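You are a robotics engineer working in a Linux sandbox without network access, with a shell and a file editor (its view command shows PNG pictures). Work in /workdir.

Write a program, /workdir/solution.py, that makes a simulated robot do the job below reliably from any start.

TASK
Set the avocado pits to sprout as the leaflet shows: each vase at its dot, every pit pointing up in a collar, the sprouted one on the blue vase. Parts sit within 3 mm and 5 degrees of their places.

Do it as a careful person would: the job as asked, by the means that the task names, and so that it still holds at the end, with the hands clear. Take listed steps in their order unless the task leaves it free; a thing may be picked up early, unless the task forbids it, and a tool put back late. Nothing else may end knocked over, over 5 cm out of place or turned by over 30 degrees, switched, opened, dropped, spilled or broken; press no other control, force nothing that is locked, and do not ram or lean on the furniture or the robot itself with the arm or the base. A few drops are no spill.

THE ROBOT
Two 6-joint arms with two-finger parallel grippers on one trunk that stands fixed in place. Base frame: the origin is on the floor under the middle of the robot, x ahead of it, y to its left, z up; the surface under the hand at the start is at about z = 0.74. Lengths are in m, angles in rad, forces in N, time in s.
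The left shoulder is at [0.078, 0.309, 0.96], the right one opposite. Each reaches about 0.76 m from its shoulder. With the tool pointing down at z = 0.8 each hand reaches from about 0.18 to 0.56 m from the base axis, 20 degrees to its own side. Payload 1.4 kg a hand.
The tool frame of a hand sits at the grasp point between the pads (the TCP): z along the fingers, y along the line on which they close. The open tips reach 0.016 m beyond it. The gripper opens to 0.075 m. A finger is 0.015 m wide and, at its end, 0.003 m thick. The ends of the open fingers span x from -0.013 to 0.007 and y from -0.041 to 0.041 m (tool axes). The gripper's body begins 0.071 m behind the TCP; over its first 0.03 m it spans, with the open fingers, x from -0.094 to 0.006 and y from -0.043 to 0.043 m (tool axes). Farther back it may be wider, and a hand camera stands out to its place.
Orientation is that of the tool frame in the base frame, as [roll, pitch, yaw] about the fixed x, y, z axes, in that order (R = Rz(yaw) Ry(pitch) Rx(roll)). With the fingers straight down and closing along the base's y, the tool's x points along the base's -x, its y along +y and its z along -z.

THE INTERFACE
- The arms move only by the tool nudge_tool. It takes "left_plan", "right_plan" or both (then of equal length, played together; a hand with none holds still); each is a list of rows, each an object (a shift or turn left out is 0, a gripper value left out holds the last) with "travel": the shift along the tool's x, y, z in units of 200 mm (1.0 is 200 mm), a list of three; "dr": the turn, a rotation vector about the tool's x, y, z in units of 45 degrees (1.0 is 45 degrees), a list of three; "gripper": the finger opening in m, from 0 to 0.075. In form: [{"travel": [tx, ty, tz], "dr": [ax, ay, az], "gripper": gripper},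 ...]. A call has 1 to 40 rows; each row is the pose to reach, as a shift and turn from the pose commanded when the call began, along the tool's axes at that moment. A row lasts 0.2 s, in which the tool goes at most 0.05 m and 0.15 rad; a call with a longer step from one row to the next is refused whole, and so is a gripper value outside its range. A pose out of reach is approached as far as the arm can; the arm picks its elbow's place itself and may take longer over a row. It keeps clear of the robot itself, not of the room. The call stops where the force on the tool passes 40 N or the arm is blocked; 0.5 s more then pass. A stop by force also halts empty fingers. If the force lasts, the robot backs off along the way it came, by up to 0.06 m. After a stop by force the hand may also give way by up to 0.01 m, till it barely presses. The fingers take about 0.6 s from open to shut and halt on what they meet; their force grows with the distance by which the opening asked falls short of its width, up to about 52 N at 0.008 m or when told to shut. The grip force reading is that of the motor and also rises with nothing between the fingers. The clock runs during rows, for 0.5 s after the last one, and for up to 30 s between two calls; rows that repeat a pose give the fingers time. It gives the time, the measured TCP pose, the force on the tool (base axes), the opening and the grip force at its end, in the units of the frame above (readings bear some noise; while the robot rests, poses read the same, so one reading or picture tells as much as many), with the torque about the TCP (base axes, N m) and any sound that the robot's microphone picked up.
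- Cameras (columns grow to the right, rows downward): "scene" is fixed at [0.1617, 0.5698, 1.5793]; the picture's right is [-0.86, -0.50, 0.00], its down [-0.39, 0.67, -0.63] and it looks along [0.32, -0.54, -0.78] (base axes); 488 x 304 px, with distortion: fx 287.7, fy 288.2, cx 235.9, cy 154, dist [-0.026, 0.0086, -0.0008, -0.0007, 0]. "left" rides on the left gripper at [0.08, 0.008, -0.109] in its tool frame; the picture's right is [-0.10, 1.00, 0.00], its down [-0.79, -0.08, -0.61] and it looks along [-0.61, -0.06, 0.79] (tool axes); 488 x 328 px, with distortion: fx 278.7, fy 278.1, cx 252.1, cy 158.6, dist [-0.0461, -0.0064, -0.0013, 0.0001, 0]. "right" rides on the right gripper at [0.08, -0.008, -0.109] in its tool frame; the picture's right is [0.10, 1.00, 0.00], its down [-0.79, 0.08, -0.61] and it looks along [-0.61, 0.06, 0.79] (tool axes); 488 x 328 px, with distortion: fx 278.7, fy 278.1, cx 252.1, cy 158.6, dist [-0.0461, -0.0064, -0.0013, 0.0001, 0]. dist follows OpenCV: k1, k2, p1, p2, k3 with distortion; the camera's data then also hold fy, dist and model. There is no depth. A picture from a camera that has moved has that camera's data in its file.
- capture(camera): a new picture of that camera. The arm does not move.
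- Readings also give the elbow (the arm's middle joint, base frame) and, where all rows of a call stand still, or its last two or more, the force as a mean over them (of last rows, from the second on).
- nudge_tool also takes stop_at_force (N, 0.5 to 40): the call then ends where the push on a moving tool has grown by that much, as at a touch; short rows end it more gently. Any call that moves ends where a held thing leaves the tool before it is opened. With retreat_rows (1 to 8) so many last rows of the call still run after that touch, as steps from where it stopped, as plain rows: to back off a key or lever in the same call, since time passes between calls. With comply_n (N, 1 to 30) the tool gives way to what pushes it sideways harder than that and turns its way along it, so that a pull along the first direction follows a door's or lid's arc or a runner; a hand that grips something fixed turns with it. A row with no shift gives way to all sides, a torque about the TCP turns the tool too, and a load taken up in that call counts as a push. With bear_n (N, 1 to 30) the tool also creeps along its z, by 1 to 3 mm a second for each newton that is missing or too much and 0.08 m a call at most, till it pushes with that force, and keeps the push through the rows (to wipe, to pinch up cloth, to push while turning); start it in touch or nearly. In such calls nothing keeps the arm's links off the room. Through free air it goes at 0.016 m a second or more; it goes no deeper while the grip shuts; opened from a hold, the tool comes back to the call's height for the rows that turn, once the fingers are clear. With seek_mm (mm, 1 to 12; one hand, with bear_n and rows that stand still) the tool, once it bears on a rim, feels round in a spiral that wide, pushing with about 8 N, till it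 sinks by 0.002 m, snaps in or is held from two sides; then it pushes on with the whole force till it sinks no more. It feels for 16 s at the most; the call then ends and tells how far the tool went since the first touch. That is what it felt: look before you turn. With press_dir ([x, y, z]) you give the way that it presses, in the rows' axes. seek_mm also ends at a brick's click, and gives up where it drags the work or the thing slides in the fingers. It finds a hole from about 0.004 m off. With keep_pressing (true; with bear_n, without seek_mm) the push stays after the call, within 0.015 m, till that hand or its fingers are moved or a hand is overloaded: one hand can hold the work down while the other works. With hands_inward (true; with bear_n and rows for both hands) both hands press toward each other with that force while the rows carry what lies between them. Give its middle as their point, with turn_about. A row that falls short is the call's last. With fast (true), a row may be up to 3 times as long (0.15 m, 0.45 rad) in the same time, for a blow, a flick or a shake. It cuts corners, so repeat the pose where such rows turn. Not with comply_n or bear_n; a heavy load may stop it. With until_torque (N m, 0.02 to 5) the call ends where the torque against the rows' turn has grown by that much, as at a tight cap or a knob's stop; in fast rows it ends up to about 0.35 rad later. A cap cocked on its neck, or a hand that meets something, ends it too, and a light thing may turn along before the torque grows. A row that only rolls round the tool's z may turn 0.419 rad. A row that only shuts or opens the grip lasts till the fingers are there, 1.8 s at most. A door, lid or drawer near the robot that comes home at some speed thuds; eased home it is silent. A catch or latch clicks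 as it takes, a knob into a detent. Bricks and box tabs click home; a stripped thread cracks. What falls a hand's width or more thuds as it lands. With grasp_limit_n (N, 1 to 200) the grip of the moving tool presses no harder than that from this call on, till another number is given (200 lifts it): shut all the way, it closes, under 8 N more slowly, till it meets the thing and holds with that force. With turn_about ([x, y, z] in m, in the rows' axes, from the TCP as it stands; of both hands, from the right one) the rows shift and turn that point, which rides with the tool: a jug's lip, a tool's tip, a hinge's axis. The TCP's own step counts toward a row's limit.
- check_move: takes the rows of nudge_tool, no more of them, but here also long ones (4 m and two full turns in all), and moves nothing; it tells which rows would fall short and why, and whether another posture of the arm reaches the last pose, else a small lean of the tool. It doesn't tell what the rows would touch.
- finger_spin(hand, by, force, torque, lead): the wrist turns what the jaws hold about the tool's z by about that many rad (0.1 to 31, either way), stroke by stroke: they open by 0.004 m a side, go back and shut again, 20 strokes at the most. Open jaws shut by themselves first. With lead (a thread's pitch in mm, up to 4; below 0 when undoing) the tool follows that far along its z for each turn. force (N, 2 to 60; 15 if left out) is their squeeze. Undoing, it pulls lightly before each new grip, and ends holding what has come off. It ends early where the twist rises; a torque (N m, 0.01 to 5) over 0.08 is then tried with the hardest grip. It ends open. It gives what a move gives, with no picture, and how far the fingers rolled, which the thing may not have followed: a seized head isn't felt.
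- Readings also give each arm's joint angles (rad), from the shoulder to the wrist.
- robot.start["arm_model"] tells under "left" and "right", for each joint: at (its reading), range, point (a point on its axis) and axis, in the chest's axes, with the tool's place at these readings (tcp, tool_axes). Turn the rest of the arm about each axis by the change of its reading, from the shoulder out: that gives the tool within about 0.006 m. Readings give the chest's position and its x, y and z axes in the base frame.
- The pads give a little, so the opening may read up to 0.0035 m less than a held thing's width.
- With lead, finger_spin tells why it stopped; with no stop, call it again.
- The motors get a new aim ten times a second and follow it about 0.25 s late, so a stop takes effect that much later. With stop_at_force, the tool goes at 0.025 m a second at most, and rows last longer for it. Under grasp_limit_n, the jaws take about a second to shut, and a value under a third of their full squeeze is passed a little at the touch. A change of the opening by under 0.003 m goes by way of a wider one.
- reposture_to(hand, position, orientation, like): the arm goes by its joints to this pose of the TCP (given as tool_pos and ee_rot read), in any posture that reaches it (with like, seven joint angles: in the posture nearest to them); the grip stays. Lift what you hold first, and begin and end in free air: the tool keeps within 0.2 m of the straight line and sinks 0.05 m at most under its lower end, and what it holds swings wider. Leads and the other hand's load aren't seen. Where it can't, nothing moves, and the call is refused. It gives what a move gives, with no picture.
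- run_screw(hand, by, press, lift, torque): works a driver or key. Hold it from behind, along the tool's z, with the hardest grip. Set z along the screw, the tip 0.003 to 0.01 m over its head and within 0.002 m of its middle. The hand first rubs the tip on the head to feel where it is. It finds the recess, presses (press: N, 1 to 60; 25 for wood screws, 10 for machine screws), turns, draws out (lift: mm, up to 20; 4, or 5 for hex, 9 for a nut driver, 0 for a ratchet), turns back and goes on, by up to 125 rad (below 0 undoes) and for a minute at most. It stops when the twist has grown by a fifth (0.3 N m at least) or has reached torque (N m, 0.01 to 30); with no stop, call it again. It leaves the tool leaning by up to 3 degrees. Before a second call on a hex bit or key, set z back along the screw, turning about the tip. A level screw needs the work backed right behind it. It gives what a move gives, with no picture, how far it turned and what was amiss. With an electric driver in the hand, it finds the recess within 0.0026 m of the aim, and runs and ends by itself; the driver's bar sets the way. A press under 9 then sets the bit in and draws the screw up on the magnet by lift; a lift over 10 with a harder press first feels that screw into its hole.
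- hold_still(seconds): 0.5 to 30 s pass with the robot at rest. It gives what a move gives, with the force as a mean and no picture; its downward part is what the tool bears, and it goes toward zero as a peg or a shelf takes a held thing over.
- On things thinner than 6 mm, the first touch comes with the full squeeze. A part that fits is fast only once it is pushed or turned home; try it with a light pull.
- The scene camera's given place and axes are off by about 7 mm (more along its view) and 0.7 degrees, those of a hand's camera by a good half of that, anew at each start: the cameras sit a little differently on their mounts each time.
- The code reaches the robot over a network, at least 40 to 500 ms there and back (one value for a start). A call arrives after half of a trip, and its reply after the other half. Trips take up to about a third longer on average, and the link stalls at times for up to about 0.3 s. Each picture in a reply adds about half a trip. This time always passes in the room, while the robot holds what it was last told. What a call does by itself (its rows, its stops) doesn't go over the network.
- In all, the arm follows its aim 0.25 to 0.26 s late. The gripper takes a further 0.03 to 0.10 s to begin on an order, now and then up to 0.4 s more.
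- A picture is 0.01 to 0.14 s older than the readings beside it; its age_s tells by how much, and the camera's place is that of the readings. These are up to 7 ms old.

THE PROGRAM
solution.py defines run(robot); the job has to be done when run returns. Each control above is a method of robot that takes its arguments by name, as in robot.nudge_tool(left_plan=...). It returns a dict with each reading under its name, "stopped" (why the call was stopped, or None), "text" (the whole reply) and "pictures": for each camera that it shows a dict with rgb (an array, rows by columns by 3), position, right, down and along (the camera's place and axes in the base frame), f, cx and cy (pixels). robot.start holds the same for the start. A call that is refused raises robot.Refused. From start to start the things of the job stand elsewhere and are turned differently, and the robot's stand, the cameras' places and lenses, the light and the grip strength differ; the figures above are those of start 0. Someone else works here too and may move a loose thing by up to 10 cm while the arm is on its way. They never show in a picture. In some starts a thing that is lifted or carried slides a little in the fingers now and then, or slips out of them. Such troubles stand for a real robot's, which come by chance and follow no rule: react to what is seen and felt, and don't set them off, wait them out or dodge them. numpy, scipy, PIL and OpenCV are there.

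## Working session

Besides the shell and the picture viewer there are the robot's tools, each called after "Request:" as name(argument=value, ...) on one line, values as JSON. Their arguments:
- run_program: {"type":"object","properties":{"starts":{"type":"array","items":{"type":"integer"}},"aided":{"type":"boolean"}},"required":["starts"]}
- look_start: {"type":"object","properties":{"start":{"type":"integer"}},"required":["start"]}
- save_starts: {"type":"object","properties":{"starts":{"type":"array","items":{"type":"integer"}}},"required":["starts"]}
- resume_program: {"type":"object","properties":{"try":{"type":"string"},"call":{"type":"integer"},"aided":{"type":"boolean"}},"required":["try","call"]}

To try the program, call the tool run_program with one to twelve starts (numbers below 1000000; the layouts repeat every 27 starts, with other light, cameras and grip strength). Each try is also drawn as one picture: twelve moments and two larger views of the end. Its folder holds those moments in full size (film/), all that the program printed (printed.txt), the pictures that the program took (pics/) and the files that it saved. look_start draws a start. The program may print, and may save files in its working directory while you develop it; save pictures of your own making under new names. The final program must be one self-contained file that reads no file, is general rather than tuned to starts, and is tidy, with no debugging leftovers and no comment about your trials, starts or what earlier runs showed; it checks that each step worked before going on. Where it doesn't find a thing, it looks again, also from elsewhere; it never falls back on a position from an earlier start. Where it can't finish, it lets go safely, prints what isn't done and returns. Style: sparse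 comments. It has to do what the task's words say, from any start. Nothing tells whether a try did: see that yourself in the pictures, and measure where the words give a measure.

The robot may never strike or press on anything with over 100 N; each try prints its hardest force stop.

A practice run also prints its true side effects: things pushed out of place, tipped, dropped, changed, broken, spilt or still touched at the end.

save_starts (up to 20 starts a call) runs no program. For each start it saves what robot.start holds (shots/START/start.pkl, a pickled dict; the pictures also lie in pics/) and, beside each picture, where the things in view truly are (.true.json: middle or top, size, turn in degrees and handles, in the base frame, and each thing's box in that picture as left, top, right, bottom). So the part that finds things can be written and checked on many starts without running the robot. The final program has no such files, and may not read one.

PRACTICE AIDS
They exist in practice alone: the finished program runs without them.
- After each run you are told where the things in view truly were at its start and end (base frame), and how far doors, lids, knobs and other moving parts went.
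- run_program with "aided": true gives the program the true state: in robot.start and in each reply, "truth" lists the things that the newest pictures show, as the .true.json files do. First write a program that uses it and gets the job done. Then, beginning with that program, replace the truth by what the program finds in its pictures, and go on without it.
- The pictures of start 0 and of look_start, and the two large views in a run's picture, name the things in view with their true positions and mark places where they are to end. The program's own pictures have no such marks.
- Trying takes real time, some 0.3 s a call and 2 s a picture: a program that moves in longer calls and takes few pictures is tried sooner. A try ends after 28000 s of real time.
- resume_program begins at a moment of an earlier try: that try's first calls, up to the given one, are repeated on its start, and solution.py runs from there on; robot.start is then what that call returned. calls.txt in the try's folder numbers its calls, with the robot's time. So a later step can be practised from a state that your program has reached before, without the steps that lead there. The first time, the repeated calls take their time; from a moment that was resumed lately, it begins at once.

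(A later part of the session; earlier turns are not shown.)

```bash
cd /workdir; cat src/plan.py src/find.py
```

```text
from find import *

JOINT_MARGIN = np.array([0.1, 0.1, 0.32, 0.1, 0.1, 0.1])
SAFE_HEIGHT = TABLE_Z + 0.15
# The postures that each arm has failed to get to, or to take a part in.
BARRED = {hand: [] for hand in HANDS}


def lattice(xs, ys, zs):
    return np.stack(np.meshgrid(xs, ys, zs), -1).reshape(-1, 3)


def finger_points():
    P = []
    for z in (0.016, 0.01, 0.003, -0.005, -0.013, -0.022, -0.033, -0.044, -0.055):
        back, thick = np.interp(z, FINGER_Z, FINGER_BACK), np.interp(z, FINGER_Z, FINGER_THICK)
        P.append(lattice(np.linspace(back, FINGER_FRONT, int((FINGER_FRONT - back) / 0.02) + 2), [0, thick], [z]))
    return np.vstack(P)


FINGER = finger_points()
PALM = np.vstack([lattice(np.linspace(-0.105, 0.006, 8), np.linspace(-0.05, 0.05, 7), [-0.055]),
                  lattice([-0.105, 0.006], np.linspace(-0.05, 0.05, 6), [-0.072, -0.09]),
                  lattice(np.linspace(-0.085, -0.015, 4), [-0.05, 0.05], [-0.072, -0.09])])
BULK = np.array([(-0.044, 0, -0.1, 0.033), (-0.044, 0, -0.13, 0.033), (-0.044, 0, -0.166, 0.04), (0, 0, -0.118, 0.012),
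                 (0.02, 0, -0.118, 0.012), (0.04, 0, -0.118, 0.012), (0.06, 0.004, -0.118, 0.012), (0.085, 0.008, -0.118, 0.016)])


def clearance(hand, q, T, width, solids, held=None):
    """How far the arm, in each of a stack of postures with their tool poses, stays from the solids (0.06 at most)."""
    finger = FINGER + [0, width / 2, 0]
    fine = np.vstack([finger, finger * [1, -1, 1], PALM] + ([apply(held.T, held.shape.skin)] if held else []))
    points = np.vstack([fine, BULK[:, :3] * [1, SIDE[hand], 1]])
    joints = chain(hand, q)[0]
    links = joints[:, 3:4] + np.array([0, 0.25, 0.5])[:, None] * (joints[:, 2:3] - joints[:, 3:4])
    P = np.concatenate([points @ T[:, :3, :3].transpose(0, 2, 1) + T[:, None, :3, 3], links], 1)
    radius = np.concatenate([np.zeros(len(fine)), BULK[:, 3], [0.04, 0.035, 0.035]])
    room = np.minimum(P[..., 2] - radius - TABLE_Z, 0.06)
    low, high = P.min(1) - 0.1, P.max(1) + 0.1
    for solid in solids:
        reach = np.abs(solid.T[:3, :3]) @ solid.size / 2 if isinstance(solid, Box) else solid.bound
        rows = np.flatnonzero(np.all((solid.centre + reach > low) & (solid.centre - reach < high), 1))
        i, j = np.nonzero(np.all(np.abs(P[rows] - solid.centre) < (reach + 0.06) + radius[:, None], 2))
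        room[rows[i], j] = np.minimum(room[rows[i], j], solid.distance(P[rows[i], j]) - radius[j])
    return room


def reachable(hand, T, share=1.0, bend=LEAST_BEND + 0.04):
    q, room = postures(hand, T)
    ok = np.all(room > share * JOINT_MARGIN, -1) & (room[..., 2] > bend)
    for barred in BARRED[hand]:
        ok &= np.abs(q - barred).max(-1) > 0.12
    return q, ok


def bar(hand, T):
    BARRED[hand].append(postures(hand, T)[0])


def strain(q):
    """How awkward postures are: near a joint's end, stretched out, or with the wrist turned far."""
    room = np.minimum(q - Q_LOW, Q_HIGH - q) - JOINT_MARGIN
    ends = np.sum(ramp(room, 0.3, 0.0) ** 2 + ramp(room, 0.0, -0.05), -1)
    return ends + 3 * ramp(q[..., 2] - FORE_BEND, 0.8, 0.3) ** 2 + 0.25 * q[..., 4] ** 2 + 0.15 * q[..., 5] ** 2


def way_is_free(hand, way, width, solids, held, room):
    """Whether the arm keeps this room along the way; at either end and straight over it, the room that it has there."""
    def has_room(q):
        T = fk(hand, q)
        have, need = clearance(hand, q, T, width, solids, held), np.full((len(q), 1), room)
        for end in (0, -1):
            close = np.linalg.norm(T[:, :2, :] - T[end, :2, :], axis=1) @ [0.1, 0, 0.1, 1] < 0.02
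            need = np.where(close[:, None], np.minimum(need, have[end] - 0.002), need)
        return np.all(have > need)

    q = np.vstack([np.linspace(a, b, int(way_length(hand, [a, b]) / 0.012) + 2) for a, b in zip(way[:-1], way[1:])])
    return has_room(np.vstack([q[::4], q[-1]])) and has_room(q)


def way_length(hand, way):
    steps = np.diff(fk(hand, np.array(way))[:, :3, 3], axis=0)
    return np.linalg.norm(steps, axis=1).sum() + 0.05 * np.abs(np.diff(way, axis=0)).sum()


def route(hand, start, goal, width, solids, held=None):
    """Tool poses on a free way to the goal, or None. A load is carried low; an empty hand keeps above the parts."""
    def lifted(T):
        q, ok = reachable(hand, shifted(T, np.array([0, 0.03, 0.06, 0.09, 0.12, 0.16, 0.22])[:, None] * UP), 0.5, 0.45)
        return [q[0], *q[1:][ok[1:]]]

    def cost(way):
        P = fk(hand, way[1:-1])[:, :3, 3]
        skimming = np.maximum(SAFE_HEIGHT - P[:, 2], 0).sum() * ramp(np.linalg.norm(P[-1] - P[0]), 0.03, 0.1)
        return way_length(hand, way) + (0 if held else 3 * skimming)

    def direct():
        return [np.array([ups[0], up, down, downs[0]]) for up in ups for down in downs]

    def detours():
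        high = pose(tool_axes(RNG.uniform(-0.8, 0.8, 150), RNG.uniform(0, 1, 150)),
                    RNG.uniform([0.28, -0.3, 0.92], [0.55, 0.4, 1.12], (150, 3)))
        q, ok = reachable(hand, high)
        return [np.array([ups[0], RNG.choice(ups), via, RNG.choice(downs), downs[0]]) for via in q[ok]]

    ups, downs = lifted(start), lifted(goal)
    for room, ways in [(0.028, direct), (0.018, direct), (0.02, detours), (0.01, direct), (0.01, detours), (0.004, direct)]:
        for way in sorted(ways(), key=cost):
            if way_is_free(hand, way, width, solids, held, room):
                print('    route', room, len(way)) if room < 0.02 or len(way) > 4 else 0  #dbg
                return [fk(hand, b) for a, b in zip(way[:-1], way[1:]) if np.abs(b - a).max() > 1e-6]
    return None


def vantage(hand, target, wish, width, solids, screens=()):
    """A free tool pose from which the hand's camera sees a point, near the wished azimuth, elevation, distance, roll."""
    spread = np.linspace(0, 1.5, 500)[:, None] * RNG.standard_normal((500, 4))
    azimuth, elevation, distance, roll = (np.asarray(wish) + spread * [0.5, 0.3, 0.05, 0.5]).T
    sight = rz(azimuth) @ ry(elevation) @ [1.0, 0, 0]
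    R = rot(sight * roll[:, None]) @ tool_axes(azimuth, np.pi / 2 - elevation - 0.42)
    eye = target - sight * distance[:, None]
    T = pose(R, eye - R @ nominal_mount(hand)[:3, 3])
    q, ok = reachable(hand, T)
    ok &= (distance > 0.15) & (elevation > 0.1)
    ok[ok] = clearance(hand, q[ok], T[ok], width, solids).min(1) > 0.025
    around = target + 0.02 * np.vstack([np.eye(3), -np.eye(3)[:2]])
    for k in np.argsort(np.sum(spread ** 2, 1) + 0.3 * strain(q)):
        if ok[k] and in_sight(around, eye[k], screens).all():
            return T[k]
    return None


class Grip:
    """How a kind of part is held. ways are (height over its foot, x and z of the pads' point), the best first.

    The fingers open wider than the part by `before` to take it, and by `after` to let it go.
    """

    def __init__(self, ways, before, after, force):
        self.ways, self.before, self.after, self.force = ways, before, after, force


def grip_for(shape):
    if shape.kind == 'vase':
        high = min(shape.height - 0.032, shape.height / 2 + 0.009)
        return Grip([(high, 0.002, 0.008), (0.018, 0.002, 0.008), (0.009, 0.004, 0.011)], 0.015, 0.011, 35)
    if shape.kind == 'collar':
        return Grip([(0.021, 0.003, 0.009), (0.0045, 0.004, 0.011)], 0.0175, 0.0115, 20)
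    return Grip([(0.0205, 0.005, 0.013)], 0.0145, 0.0085, 15)


LEANS = np.radians(np.arange(-150, 151, 5.0))
HEADINGS = np.radians(np.arange(0, 360, 10.0))
LIFT = 0.045


def grasp_costs(hand, T, width, solids, margin=1.0):
    """What speaks against each of a stack of tool poses at a part; infinite where it is out of reach or too tight."""
    q, ok = reachable(hand, T, margin)
    ok &= (T[:, 2, 2] < -0.15 * margin) & (np.abs(T[:, 2, 1]) < 0.8)
    ok &= reachable(hand, shifted(T, margin * LIFT * UP), 0.9 * margin)[1]
    k, costs = np.flatnonzero(ok), np.full(len(T), np.inf)
    if len(k):
        room = clearance(hand, q[k], T[k], width, solids)
        tips, rest = room[:, :2 * len(FINGER)].min(1), room[:, 2 * len(FINGER):].min(1)
        squeeze = 2 * ramp(tips, 0.006, 0.002) + 3 * ramp(rest, 0.022, 0.006) ** 2 + 8 * ramp(rest, 0.006, 0.001)
        costs[k] = np.where((tips > 0.0015) & (rest > 0.001), strain(q[k]) + squeeze + 3 * T[k, 2, 1] ** 2, np.inf)
    return costs


def holds(body, solids, placing=False, fine=False):
    """The best way for each hand to hold a body at each height and lean, as {(hand, height, width, lean): (cost, pose)}."""
    grip, found = grip_for(body.shape), {}
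    heading, lean = np.meshgrid(HEADINGS, LEANS)
    if fine:
        heading, lean = np.concatenate([(heading + a, lean + b) for a in (0, 0.087) for b in (-0.03, 0, 0.03)], axis=2)
    # At a steep lean the camera is too low to see into a vase's mouth or a collar.
    blind = 1.5 * (lean - 0.7) ** 2 + 12 * ramp(lean, 0.8, 1.25) * (body.shape.kind != 'vase')
    for rank, (height, x, z) in enumerate(grip.ways):
        T = body.T @ pose(tool_axes(heading, lean), height * UP) @ pose(np.eye(3), [-x, 0, -z])
        width = body.shape.width(height)
        for hand in HANDS:
            costs = grasp_costs(hand, T.reshape(-1, 4, 4), width + (grip.after if placing else grip.before), [body, *solids])
            costs = costs.reshape(lean.shape) + placing * blind + rank * (1 + 3 * (body.tilt < 0.5))
            found.update({(hand, height, width, i): (costs[i, j], T[i, j]) for i, j in enumerate(costs.argmin(1))
                          if costs[i, j] < np.inf})
    return found


def set_down(hand, held, opening, goal, solids):
    """The cost and the pose of the best way to put a held body at a goal."""
    T = goal.T @ pose(rz(np.radians(np.arange(0, 360, 3.0))), np.zeros(3)) @ inv(held.T)
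    costs = grasp_costs(hand, T, opening, solids, 0.6)
    return costs.min(), T[costs.argmin()]


def aligned(held, goal, like):
    """The tool pose nearest to another that puts a held body at a goal."""
    M = goal.T[:3, :3].T @ like[:3, :3] @ held.T[:3, :3]
    return goal.T @ pose(rz(np.arctan2(M[1, 0] - M[0, 1], M[0, 0] + M[1, 1])), np.zeros(3)) @ inv(held.T)


def stand_off(hand, T, width, solids, whole=None):
    """A pose to look from, if possible with a body whole in the picture, and a free straight way from there to T."""
    tightest = min(clearance(hand, postures(hand, T[None])[0], T[None], width, solids).min(), 0.005) - 0.001
    shifts = [whole.centre - apply(T, [-0.028, 0, 0.07])] if whole else []
    shifts += [up * UP - back * T[:3, 2] for back, up in [(0.06, 0.015), (0.045, 0.03), (0.03, 0.045), (0.015, 0.06), (0, 0.075)]]
    for shift in shifts:
        way = between(T, shifted(T, shift), 12)
        q, ok = reachable(hand, way, 0.5)
        if ok.all() and clearance(hand, q, way, width, solids).min() > tightest:
            return way[-1]
    return shifted(T, LIFT * UP)


class Carry:
    """One pick and place: the part's height and width where it is held, the tool's pose there, and where it lands."""

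    def __init__(self, hand, height, width, pick, landing, cost):
        self.hand, self.height, self.width, self.pick, self.landing, self.cost = hand, height, width, pick, landing, cost


def cheapest(carries):
    return min([carry for carry in carries if carry and carry.cost < np.inf], key=lambda carry: carry.cost, default=None)


def best_carry(here, there, landing):
    keys = [key for key in here if key in there]
    if not keys:
        return None
    key = min(keys, key=lambda key: here[key][0] + there[key][0])
    return Carry(*key[:3], here[key][1], landing, here[key][0] + there[key][0])


def pinch(body, solids):
    """The best way to take a lying pit with the fingers closing along any line, as a carry without a landing."""
    if body.shape.kind != 'pit' or body.tilt < 0.7:
        return None
    R = tool_axes(*np.meshgrid(HEADINGS, np.radians(np.arange(0, 71, 10.0)), 2 * HEADINGS[:18])).reshape(-1, 3, 3)
    widths = np.hypot(body.shape.height * (R[..., 1] @ body.axis), 2 * body.shape.radius * np.sin(angle(R[..., 1], body.axis)))
    T, options = pose(R, body.centre) @ pose(np.eye(3), [-0.004, 0, -0.012]), []
    for hand in HANDS:
        for opening in (0.05, 0.056):
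            costs = 3 + grasp_costs(hand, T, opening, [body, *solids])
            options += [Carry(hand, body.shape.height / 2, widths[costs.argmin()], T[costs.argmin()], None, costs.min())]
    return cheapest(options)


def pinched(carry, body, landing, solids):
    """A pinch with its landing."""
    opening = carry.width + grip_for(body.shape).after
    cost = carry.cost + set_down(carry.hand, body.moved(inv(carry.pick)), opening, landing, solids)[0]
    return Carry(carry.hand, carry.height, carry.width, carry.pick, landing, cost)


def plan_carry(body, goal, solids, stopovers):
    """The first carry of the cheapest chain that takes a body to its goal, by way of stopovers if need be."""
    here, there = holds(body, solids, fine=body.tilt > 0.3), holds(goal, solids, placing=True)
    direct = best_carry(here, there, goal)
    if (direct and direct.cost < 5) or not there:
        return direct
    loose = pinch(body, solids)
    stops = [(stop, holds(stop, solids)) for stop in (stopovers() if here or loose else [])]
    onward = [getattr(best_carry(options, there, goal), 'cost', np.inf) for _, options in stops]
    once = [(options, cost) for (_, options), cost in zip(stops, onward) if cost < np.inf]
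    chains = [direct]
    for (stop, options), rest in zip(stops, onward):
        first = cheapest([best_carry(here, options, stop), loose and stop.tilt > 0.7 and pinched(loose, body, stop, solids)])
        if first:
            twice = [cost + 4 + getattr(best_carry(options, last, None), 'cost', np.inf) for last, cost in once]
            first.cost += 4 + min([rest, *twice])
            chains.append(first)
    return cheapest(chains)


def plan_removal(body, solids, stopovers):
    here, loose = holds(body, solids, fine=body.tilt > 0.3), pinch(body, solids)
    return cheapest([best_carry(here, holds(stop, solids), stop) for stop in stopovers if here] +
                    [pinched(loose, body, stop, solids) for stop in stopovers if loose and stop.tilt > 0.7])
from scipy.ndimage import maximum_filter
from calib import *
from parts import *


def ground_grid(x, y, step, z):
    X, Y = np.meshgrid(np.arange(*x, step), np.arange(*y, step), indexing='ij')
    return np.stack([X, Y, np.full_like(X, z)], -1)


def best_places(field, grid, stencil, yaws, count):
    """Where and at which yaw a stencil, a function of its own x and y, matches a top-down map best."""
    step = grid[1, 0, 0] - grid[0, 0, 0]
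    u = np.arange(-round(0.4 / step), round(0.4 / step) + 1) * step
    U = np.stack([*np.meshgrid(u, u, indexing='ij'), np.zeros((len(u), len(u)))], -1)
    scores = np.array([cv2.filter2D(field.astype(np.float32), -1, stencil(*np.moveaxis(U @ rz(yaw), 2, 0)[:2])
                                    .astype(np.float32), borderType=cv2.BORDER_CONSTANT) for yaw in yaws])
    peaks = np.argwhere(scores == maximum_filter(scores, 9))
    peaks = peaks[np.argsort(-scores[tuple(peaks.T)])[:count]]
    return [np.array([*grid[i, j, :2], yaws[k]]) for k, i, j in peaks]


def rectangle_stencil(size, band):
    def stencil(x, y):
        out = np.maximum(np.abs(x) - size[0] / 2, np.abs(y) - size[1] / 2)
        return 1.0 * ((out < 0) & (out > -band)) - 1.0 * ((out >= 0) & (out < band))
    return stencil


def top_down(views, grid, name):
    """For each point how much the views show it in a colour, from -1 to 1; 0 where none shows it."""
    seen = [view.shows(grid) for view in views]
    values = [(2 * view.sample(view.colour(name), view.project(grid)) - 1) * mask for view, mask in zip(views, seen)]
    return np.sum(values, 0) / np.maximum(np.sum(seen, 0), 1)


def board_places(views, count):
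    grid = ground_grid((0.15, 0.95), (-0.65, 0.75), 0.005, BOARD_Z)
    yaws = np.radians(np.arange(70, 111, 2))
    return best_places(top_down(views, grid, 'slate'), grid, rectangle_stencil(BOARD_SIZE, 0.04), yaws, count)


def block_places(views, count):
    def stencil(x, y):
        hole = np.hypot(x - SOCKET_PITCH * np.clip(np.round(x / SOCKET_PITCH), -1, 1), y) < SOCKET_RADIUS
        return np.where(hole, -0.3, rectangle_stencil(BLOCK_SIZE, 0.02)(x, y))

    grid = ground_grid((0.25, 0.9), (-0.5, 0.6), 0.004, BLOCK_Z)
    field = top_down(views, grid, 'stone') + 0.6
    return best_places(field * (field != 0.6), grid, stencil, np.radians(np.arange(40, 141, 2.5)), count)


def slate_colour(views, board):
    P = apply(board.T, ground_grid((-0.29, 0.29), (-0.11, 0.11), 0.01, BOARD_SIZE[2] / 2).reshape(-1, 3))
    rgb = np.vstack([view.sample(view.rgb, view.project(P))[view.shows(P)] for view in views])
    dull = rgb[(np.log((rgb[:, 0] + 3) / (rgb[:, 2] + 3)) < 0.45) & (rgb[:, 1] < 150)]
    return np.median(dull, 0) if len(dull) else views[0].slate


def find_leaflet(views, board, others):
    fits = []
    for across in (-0.08, -0.04, 0.0, 0.04, 0.08, 0.12):
        for back in (0.185, 0.21):
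            x, y, _ = apply(board.T, [across, -back, 0])
            guess = Leaflet.at([x, y, np.arctan2(board.T[1, 0], board.T[0, 0])])
            fits.append(fit_solid(guess, views, [0.003, 0.003, 0.05, 0.008, 0.015, 0.001], others))
    return max(fits, key=lambda fit: fit.support)


def best_views(body, views, others, count):
    """The views that show a body largest and from the most different sides."""
    worth = {view: body.showing(view, others)[0] ** 2 / np.linalg.norm(view.C[:3, 3] - body.centre) for view in views}
    chosen = []
    while len(chosen) < count and worth and max(worth.values()) > 0.3:
        chosen.append(max(worth, key=worth.get))
        del worth[chosen[-1]]
        for view in worth:
            worth[view] *= ramp(angle(view.C[:3, 3] - body.centre, chosen[-1].C[:3, 3] - body.centre), -0.5, 0.5)
    return chosen


def judge(fit, views, others):
    """Adds to a body's fit its merit, which takes edges and colour together."""
    share, fill = np.array([fit.solid.showing(view, others) for view in views]).T
    fit.fill = float(share @ fill / max(share.sum(), 0.3))
    fit.merit = fit.support * float(ramp(fit.fill, 0.0, 0.28 if fit.solid.shape.kind == 'collar' else 0.4))
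    return fit


def resting(shape, axis, xy, ground):
    """The shape with its middle over xy and its lowest point on the ground."""
    R = upright(np.asarray(axis, float))
    foot = np.append(xy, 0) - R[:, 2] * shape.height / 2
    return Body(shape, pose(R, [foot[0], foot[1], ground - (shape.skin @ R[2]).min()]))


def colour_peaks(shape, views, grid, leaflet, count):
    """The places on a grid of ground points where the views agree on the shape's colour."""
    votes = []
    for height in {0.02, max(0.02, shape.height / 2)}:
        P = grid + height * UP
        seen = [view.shows(P, 4) & ~leaflet.crossed(view.C[:3, 3], P) for view in views]
        hits = [view.sample(cv2.GaussianBlur(view.colour(shape.tint), (0, 0), 3), view.project(P)) * mask
                for view, mask in zip(views, seen)]
        votes.append(cv2.GaussianBlur(np.sum(hits, 0) / (np.sum(seen, 0) + 0.7), (0, 0), 2))
    vote = np.max(votes, 0)
    peaks = np.argwhere((vote == maximum_filter(vote, 11)) & (vote > 0.12))
    return [grid[i, j] for i, j in peaks[np.argsort(-vote[tuple(peaks.T)])[:count]]]


def attitudes(shape):
    tilts = {'vase': [(90, 12), (50, 8)], 'collar': [(28, 6), (55, 8), (180, 1), (155, 5)], 'pit': [(95, 8), (45, 5)]}
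    return [rz(2 * np.pi * k / n) @ ry(np.radians(tilt)) @ UP for tilt, n in tilts[shape.kind] for k in range(n)]


def leafiness(body, views):
    """How green the place is where a sprouted pit has its leaves."""
    P = apply(body.T, np.mgrid[-12:13:2, -12:13:2, 72:87:2].reshape(3, -1).T / 1000)
    scores = []
    for view in views:
        seen = view.shows(P)
        if seen.mean() > 0.8:
            scores.append(np.percentile(view.sample(view.colour('green'), view.project(P[seen])), 95))
    return float(np.mean(scores)) if scores else 0.0
```

```bash
cd /workdir; cat src/shapes.py src/calib.py
```

```text
from scipy.ndimage import distance_transform_edt, map_coordinates
from vision import *

TABLE_Z, BOARD_Z, BLOCK_Z = 0.740, 0.752, 0.782
BOARD_SIZE, BLOCK_SIZE = np.array([0.66, 0.30, 0.012]), np.array([0.29, 0.084, 0.03])
SOCKET_PITCH, SOCKET_RADIUS, SOCKET_DEPTH = 0.095, 0.0244, 0.018
LEAFLET_SIZE, LEAFLET_LEAN = np.array([0.42, 0.3, 0.006]), np.radians(30)
OPEN = 0.075

# A finger by its height along the tool's z: its back edge's x and its thickness.
FINGER_Z = np.array([-0.055, -0.046, -0.033, -0.020, -0.013, 0.0, 0.016])
FINGER_BACK = np.array([-0.094, -0.094, -0.060, -0.038, -0.029, -0.016, -0.001])
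FINGER_THICK = np.array([0.024, 0.021, 0.015, 0.010, 0.007, 0.005, 0.003])
FINGER_FRONT = 0.008


def nominal_mount(hand):
    s = SIDE[hand]
    z = unit([-0.608, -0.0597 * s, 0.7917])
    x = np.array([-0.0977 * s, 0.9952, 0.0])
    x = unit(x - z * (x @ z))
    return pose(np.c_[x, np.cross(z, x), z], [0.08, 0.008 * s, -0.109])


def finger_outline(width):
    """The fingers' edges that the hand camera sees against the room, in the tool frame."""
    pieces = [([(7.9, 1.3, 16), (8.2, 6.5, -13.5), (8.2, 19.2, -44)], 1)]
    if width > 0.03:
        pieces.append(([(0, -0.7, 15), (-14.7, -0.8, 0), (-32.9, 0.4, -20)], -1))
    out = []
    for side in (1, -1):
        for points, facing in pieces:
            P, tangent = polyline((np.array(points) / 1000 + [0, width / 2, 0]) * [1, side, 1], 0.0025)
            out.append((P, tangent, np.tile([0.0, side * facing, 0.0], (len(P), 1))))
        tip = [[0.0065, side * (width / 2 + 0.0005), 0.016]] * 2
        out.append((np.array(tip), np.array([[0, 1.0, 0]] * 2), np.array([UP] * 2)))
    return [np.vstack(column) for column in zip(*out)]


def finger_skin(spacing):
    """Points on the inner, front and outer faces of the finger on the +y side, when shut."""
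    P = []
    for z in np.append(np.arange(FINGER_Z[0], FINGER_Z[-1], spacing), FINGER_Z[-1]):
        back, thick = np.interp(z, FINGER_Z, FINGER_BACK), np.interp(z, FINGER_Z, FINGER_THICK)
        ring = [(back, 0, z), (FINGER_FRONT, 0, z), (FINGER_FRONT, thick, z), (back, 0.8 * thick, z)]
        P += [polyline(ring, spacing)[0], ring]
    return np.vstack(P)


FINE_FINGER = finger_skin(0.001)
PALM_FACE = np.array([(x, y, z) for y in np.arange(-0.05, 0.05, 0.0007) for x, z in
                      [(0.006, z) for z in np.arange(-0.09, -0.053, 0.0007)] +
                      [(x, -0.055) for x in np.arange(-0.012, 0.006, 0.0007)]])
FINGER_ROOT = np.array([(x, y, z) for y in np.arange(0, 0.025, 0.0007) for x, z in
                        [(x, -0.062) for x in np.arange(-0.05, 0.008, 0.0007)] +
                        [(0.008, z) for z in np.arange(-0.062, -0.04, 0.0007)]])


def gripper_skin(width):
    finger = np.vstack([FINE_FINGER, FINGER_ROOT]) + [0, width / 2, 0]
    return np.vstack([finger, finger * [1, -1, 1], PALM_FACE])


class Box:
    tint = None

    def __init__(self, T, size):
        self.T, self.size = T, np.asarray(size, float)

    centre = property(lambda self: self.T[:3, 3])
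    bound = property(lambda self: np.linalg.norm(self.size) / 2)

    def moved(self, T):
        return type(self)(T @ self.T, self.size)

    def local(self, P):
        return (P - self.centre) @ self.T[:3, :3]

    def distance(self, P):
        d = np.abs(self.local(P)) - self.size / 2
        return np.linalg.norm(np.maximum(d, 0), axis=-1) + np.minimum(d.max(-1), 0)

    def sides(self, trim, spacing):
        """Points, tangents and outward directions along each edge of the top."""
        a, b, c = self.size / 2
        for normal, half, reach in [((1, 0, 0), b, a), ((-1, 0, 0), b, a), ((0, 1, 0), a, b), ((0, -1, 0), a, b)]:
            middle, along = np.array(normal) * reach + c * UP, np.cross(UP, normal) * (half - trim)
            P, tangent = polyline(apply(self.T, [middle - along, middle + along]), spacing)
            yield P, tangent, np.tile(self.T[:3, :3] @ normal, (len(P), 1))

    def edges(self, view, others=()):
        eye = view.C[:3, 3]
        P, tangent, outward, shade = [np.concatenate(column) for column in zip(*self.outline(eye))]
        free = view.shows(P)
        free[free] = in_sight(P[free], eye, others, 0.002)
        colour = view.colour(self.tint) if self.tint else None
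        return Edges(view, P[free], tangent[free], outward[free], shade[free], 3.0, colour)


class Board(Box):
    tint = 'slate'

    @classmethod
    def at(cls, place):
        return cls(pose(rz(place[2]), [place[0], place[1], BOARD_Z - BOARD_SIZE[2] / 2]), BOARD_SIZE)

    def outline(self, eye):
        for P, tangent, outward in self.sides(0.02, 0.012):
            facing = (eye - P[0]) @ outward[0] > 0
            yield P - facing * self.size[2] * UP, tangent, outward, np.ones(len(P))


class Block(Box):
    """The vase block. Like the board's, its x axis runs from the robot's right to its left."""

    @classmethod
    def at(cls, place):
        return cls(pose(rz(place[2]), [place[0], place[1], BLOCK_Z - BLOCK_SIZE[2] / 2]), BLOCK_SIZE)

    def socket(self, k):
        return apply(self.T, [k * SOCKET_PITCH, 0, self.size[2] / 2 - SOCKET_DEPTH])

    def distance(self, P):
        X = self.local(P)
        off = X[..., 0] - SOCKET_PITCH * np.clip(np.round(X[..., 0] / SOCKET_PITCH), -1, 1)
        hollow = np.minimum(SOCKET_RADIUS - np.hypot(off, X[..., 1]), X[..., 2] - self.size[2] / 2 + SOCKET_DEPTH)
        return np.maximum(super().distance(P), hollow)

    def outline(self, eye):
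        above = self.local(eye)[2] > self.size[2] / 2 + 0.008
        for P, tangent, outward in self.sides(0.003, 0.007):
            if above or (eye - P[0]) @ outward[0] > 0:
                yield P, tangent, outward, np.zeros(len(P))
        radial, tangent = [v @ self.T[:3, :3].T for v in circle(32)]
        for k in (-1, 0, 1) if above else ():
            rim = self.socket(k) + SOCKET_DEPTH * self.T[:3, 2] + SOCKET_RADIUS * radial
            yield rim, tangent, radial, np.ones(len(rim))


class Leaflet(Box):
    @classmethod
    def at(cls, place):
        """The card whose lower edge has its middle at x, y and runs along the yaw."""
        R = rz(place[2]) @ rx(LEAFLET_LEAN - np.pi / 2)
        centre = np.array([place[0], place[1], TABLE_Z]) + R @ [0, -0.158, -LEAFLET_SIZE[2] / 2]
        return cls(pose(R, centre), LEAFLET_SIZE)

    def outline(self, eye):
        for P, tangent, outward in self.sides(0.005, 0.01):
            yield P, tangent, outward, np.zeros(len(P))

    def hides(self, P):
        """Whether a point is behind the card, where its white stand is."""
        x, _, z = self.local(P)
        return abs(x) < self.size[0] / 2 + 0.02 and z < -0.03

    def crossed(self, eye, P):
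        """Which sight lines through these points meet the card."""
        a, b = self.local(eye), self.local(P)
        reach = a[2] / (a[2] - b[..., 2:] + 1e-9)
        return (reach[..., 0] > 0) & np.all(np.abs(a + reach * (b - a))[..., :2] < self.size[:2] / 2 + 0.006, -1)


SIGHT_STEPS = np.concatenate([np.arange(0.002, 0.07, 0.002), np.arange(0.07, 0.4, 0.008)])


def in_sight(P, eye, solids, margin=0.0):
    """Which points the eye sees past the solids."""
    way = unit(eye - P)
    free = np.ones(len(P), bool)
    for solid in solids:
        to = solid.centre - P
        near = np.flatnonzero(free & (np.linalg.norm(np.cross(to, way), axis=1) < solid.bound + 0.003))
        if len(near):
            far = np.minimum(SIGHT_STEPS, np.linalg.norm(eye - P[near], axis=1, keepdims=True))
            depth = solid.distance(P[near, None] + far[..., None] * way[near, None])
            free[near] = np.all(depth > np.minimum(margin, 0.1 * far - 0.0006), axis=1)
    return free
from shapes import *

MOUNT_SD = np.array([0.006, 0.006, 0.006, 0.003, 0.003, 0.006])
# An arm's errors: its foot's twist, the joints' zeros, their sag under load, the waist's play, the flange's twist.
FOOT, ZERO, SAG, PLAY, FLANGE = slice(0, 6), slice(6, 12), slice(12, 16), 16, slice(17, 23)
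ERROR_SD = np.array([0.005] * 3 + [0.004] * 3 + [0.008] * 3 + [0.03] * 3 + [0.0005, 0.0005, 0.003, 0.003] + [0.001] +
                    [0.004] * 3 + [0.001] * 3)
ERROR_MEAN = np.zeros(23)
ERROR_MEAN[SAG], ERROR_MEAN[PLAY] = [0.0007, 0.0005, 0.006, 0.006], -0.002
SLOP_SD = np.array([0.0008] * 3 + [0.0003] * 3)


def gravity_torques(hand, q):
    points, axes, T = chain(hand, q)
    masses = np.array([0, 1.3, 1.0, 0.45, 0.35, 0.7])
    places = np.vstack([(points[:-1] + points[1:]) / 2, apply(T, [-0.04, 0, -0.1])])
    return np.array([np.cross(masses[j:] @ (places[j:] - points[j]), -9.8 * UP) @ axes[j] for j in range(1, 5)])


def true_tool(hand, errors, q, swing=0.0):
    """Where the tool really is at the joint readings q; swing is the way that the waist last turned."""
    bent = q + errors[ZERO]
    bent[1:5] += errors[SAG] * gravity_torques(hand, q)
    bent[0] += errors[PLAY] * swing
    return twist(errors[FOOT], arm_base(hand)) @ fk(hand, bent) @ twist(errors[FLANGE])


def find_mount(hand, shots):
    """The camera's pose on the tool, from the fingers' outlines in its views."""
    views = [(View(shot.pic, np.eye(4)), shot.width) for shot in shots]

    def model(x):
        out = []
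        for view, width in views:
            view.C = nominal_mount(hand) @ twist(x)
            e = Edges(view, *finger_outline(width), shade=1.0)
            e.J = -e.moved_about(view.C[:3, 3]) @ np.kron(np.eye(2), view.C[:3, :3])
            out.append(e)
        return out

    fit = max((Fit(model, np.zeros(6), np.diag(MOUNT_SD ** 2)) for _ in range(3)), key=lambda f: f.support)
    return nominal_mount(hand) @ twist(fit.x), fit.support


class Calibration:
    """Both arms' errors, estimated together with the places of the board and the block."""
    BOARD, BLOCK = slice(46, 49), slice(49, 52)

    def __init__(self, mounts, board):
        self.mounts, self.with_block = mounts, False
        self.x = np.concatenate([ERROR_MEAN, ERROR_MEAN, board, board])
        self.cov = np.diag(np.concatenate([ERROR_SD, ERROR_SD, [0.025, 0.025, 0.06], [0.005, 0.005, 0.03]]) ** 2)

    board = property(lambda self: Board.at(self.x[self.BOARD]))
    block = property(lambda self: Block.at(self.x[self.BLOCK]))

    @staticmethod
    def span(hand):
        return slice(0, 23) if hand == 'left' else slice(23, 46)

    def errors(self, hand):
        return self.x[self.span(hand)]

    def add_block(self, place):
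        self.x[self.BLOCK], self.with_block = place, True
        self.cov[:49, :49] *= 4

    def camera(self, view, errors):
        return true_tool(view.hand, errors, view.q, view.swing) @ self.mounts[view.hand]

    def fit(self, view, others=()):
        span = self.span(view.hand)
        prior = np.append(self.x, np.zeros(6))
        cov = np.diag(np.append(np.zeros(52), SLOP_SD ** 2))
        cov[:52, :52] = self.cov
        C, *moved = [self.camera(view, self.x[span] + 1e-5 * e) for e in np.eye(24, 23, -1)]
        A = np.array([np.append(rotvec(M[:3, :3] @ C[:3, :3].T), M[:3, 3] - C[:3, 3]) for M in moved]).T / 1e-5

        def model(x):
            C = self.camera(view, x[span])
            view.C = twist(x[52:], C[:3, 3]) @ C
            slabs = [Board.at(x[self.BOARD]), Block.at(x[self.BLOCK])][:1 + self.with_block]
            out = [slab.edges(view, [*slabs[k + 1:], *others]) for k, slab in enumerate(slabs)]
            for e, slab, own in zip(out, slabs, (self.BOARD, self.BLOCK)):
                e.J = np.zeros((len(e.P), 58))
                e.J[:, 52:] = -e.moved_about(C[:3, 3])
                e.J[:, span] = e.J[:, 52:] @ A
                e.J[:, own] = e.moved_about(slab.centre)[:, [3, 4, 2]]
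            return out

        best = None
        for _ in range(4):
            fit = Fit(model, prior, cov)
            if best is None or fit.support > best.support:
                best = fit
            if best.support > 0.72:
                break
        model(best.x)
        return best

    def learn(self, views, others=()):
        """Takes in each view that fits, and gives how well they fit."""
        supports = []
        for view in views:
            fit = self.fit(view, others)
            supports.append(fit.support)
            if fit.support > 0.5:
                self.x, self.cov = fit.x[:52], fit.cov[:52, :52]
        for view in views:
            view.C = self.camera(view, self.errors(view.hand))
        return np.array(supports)
```

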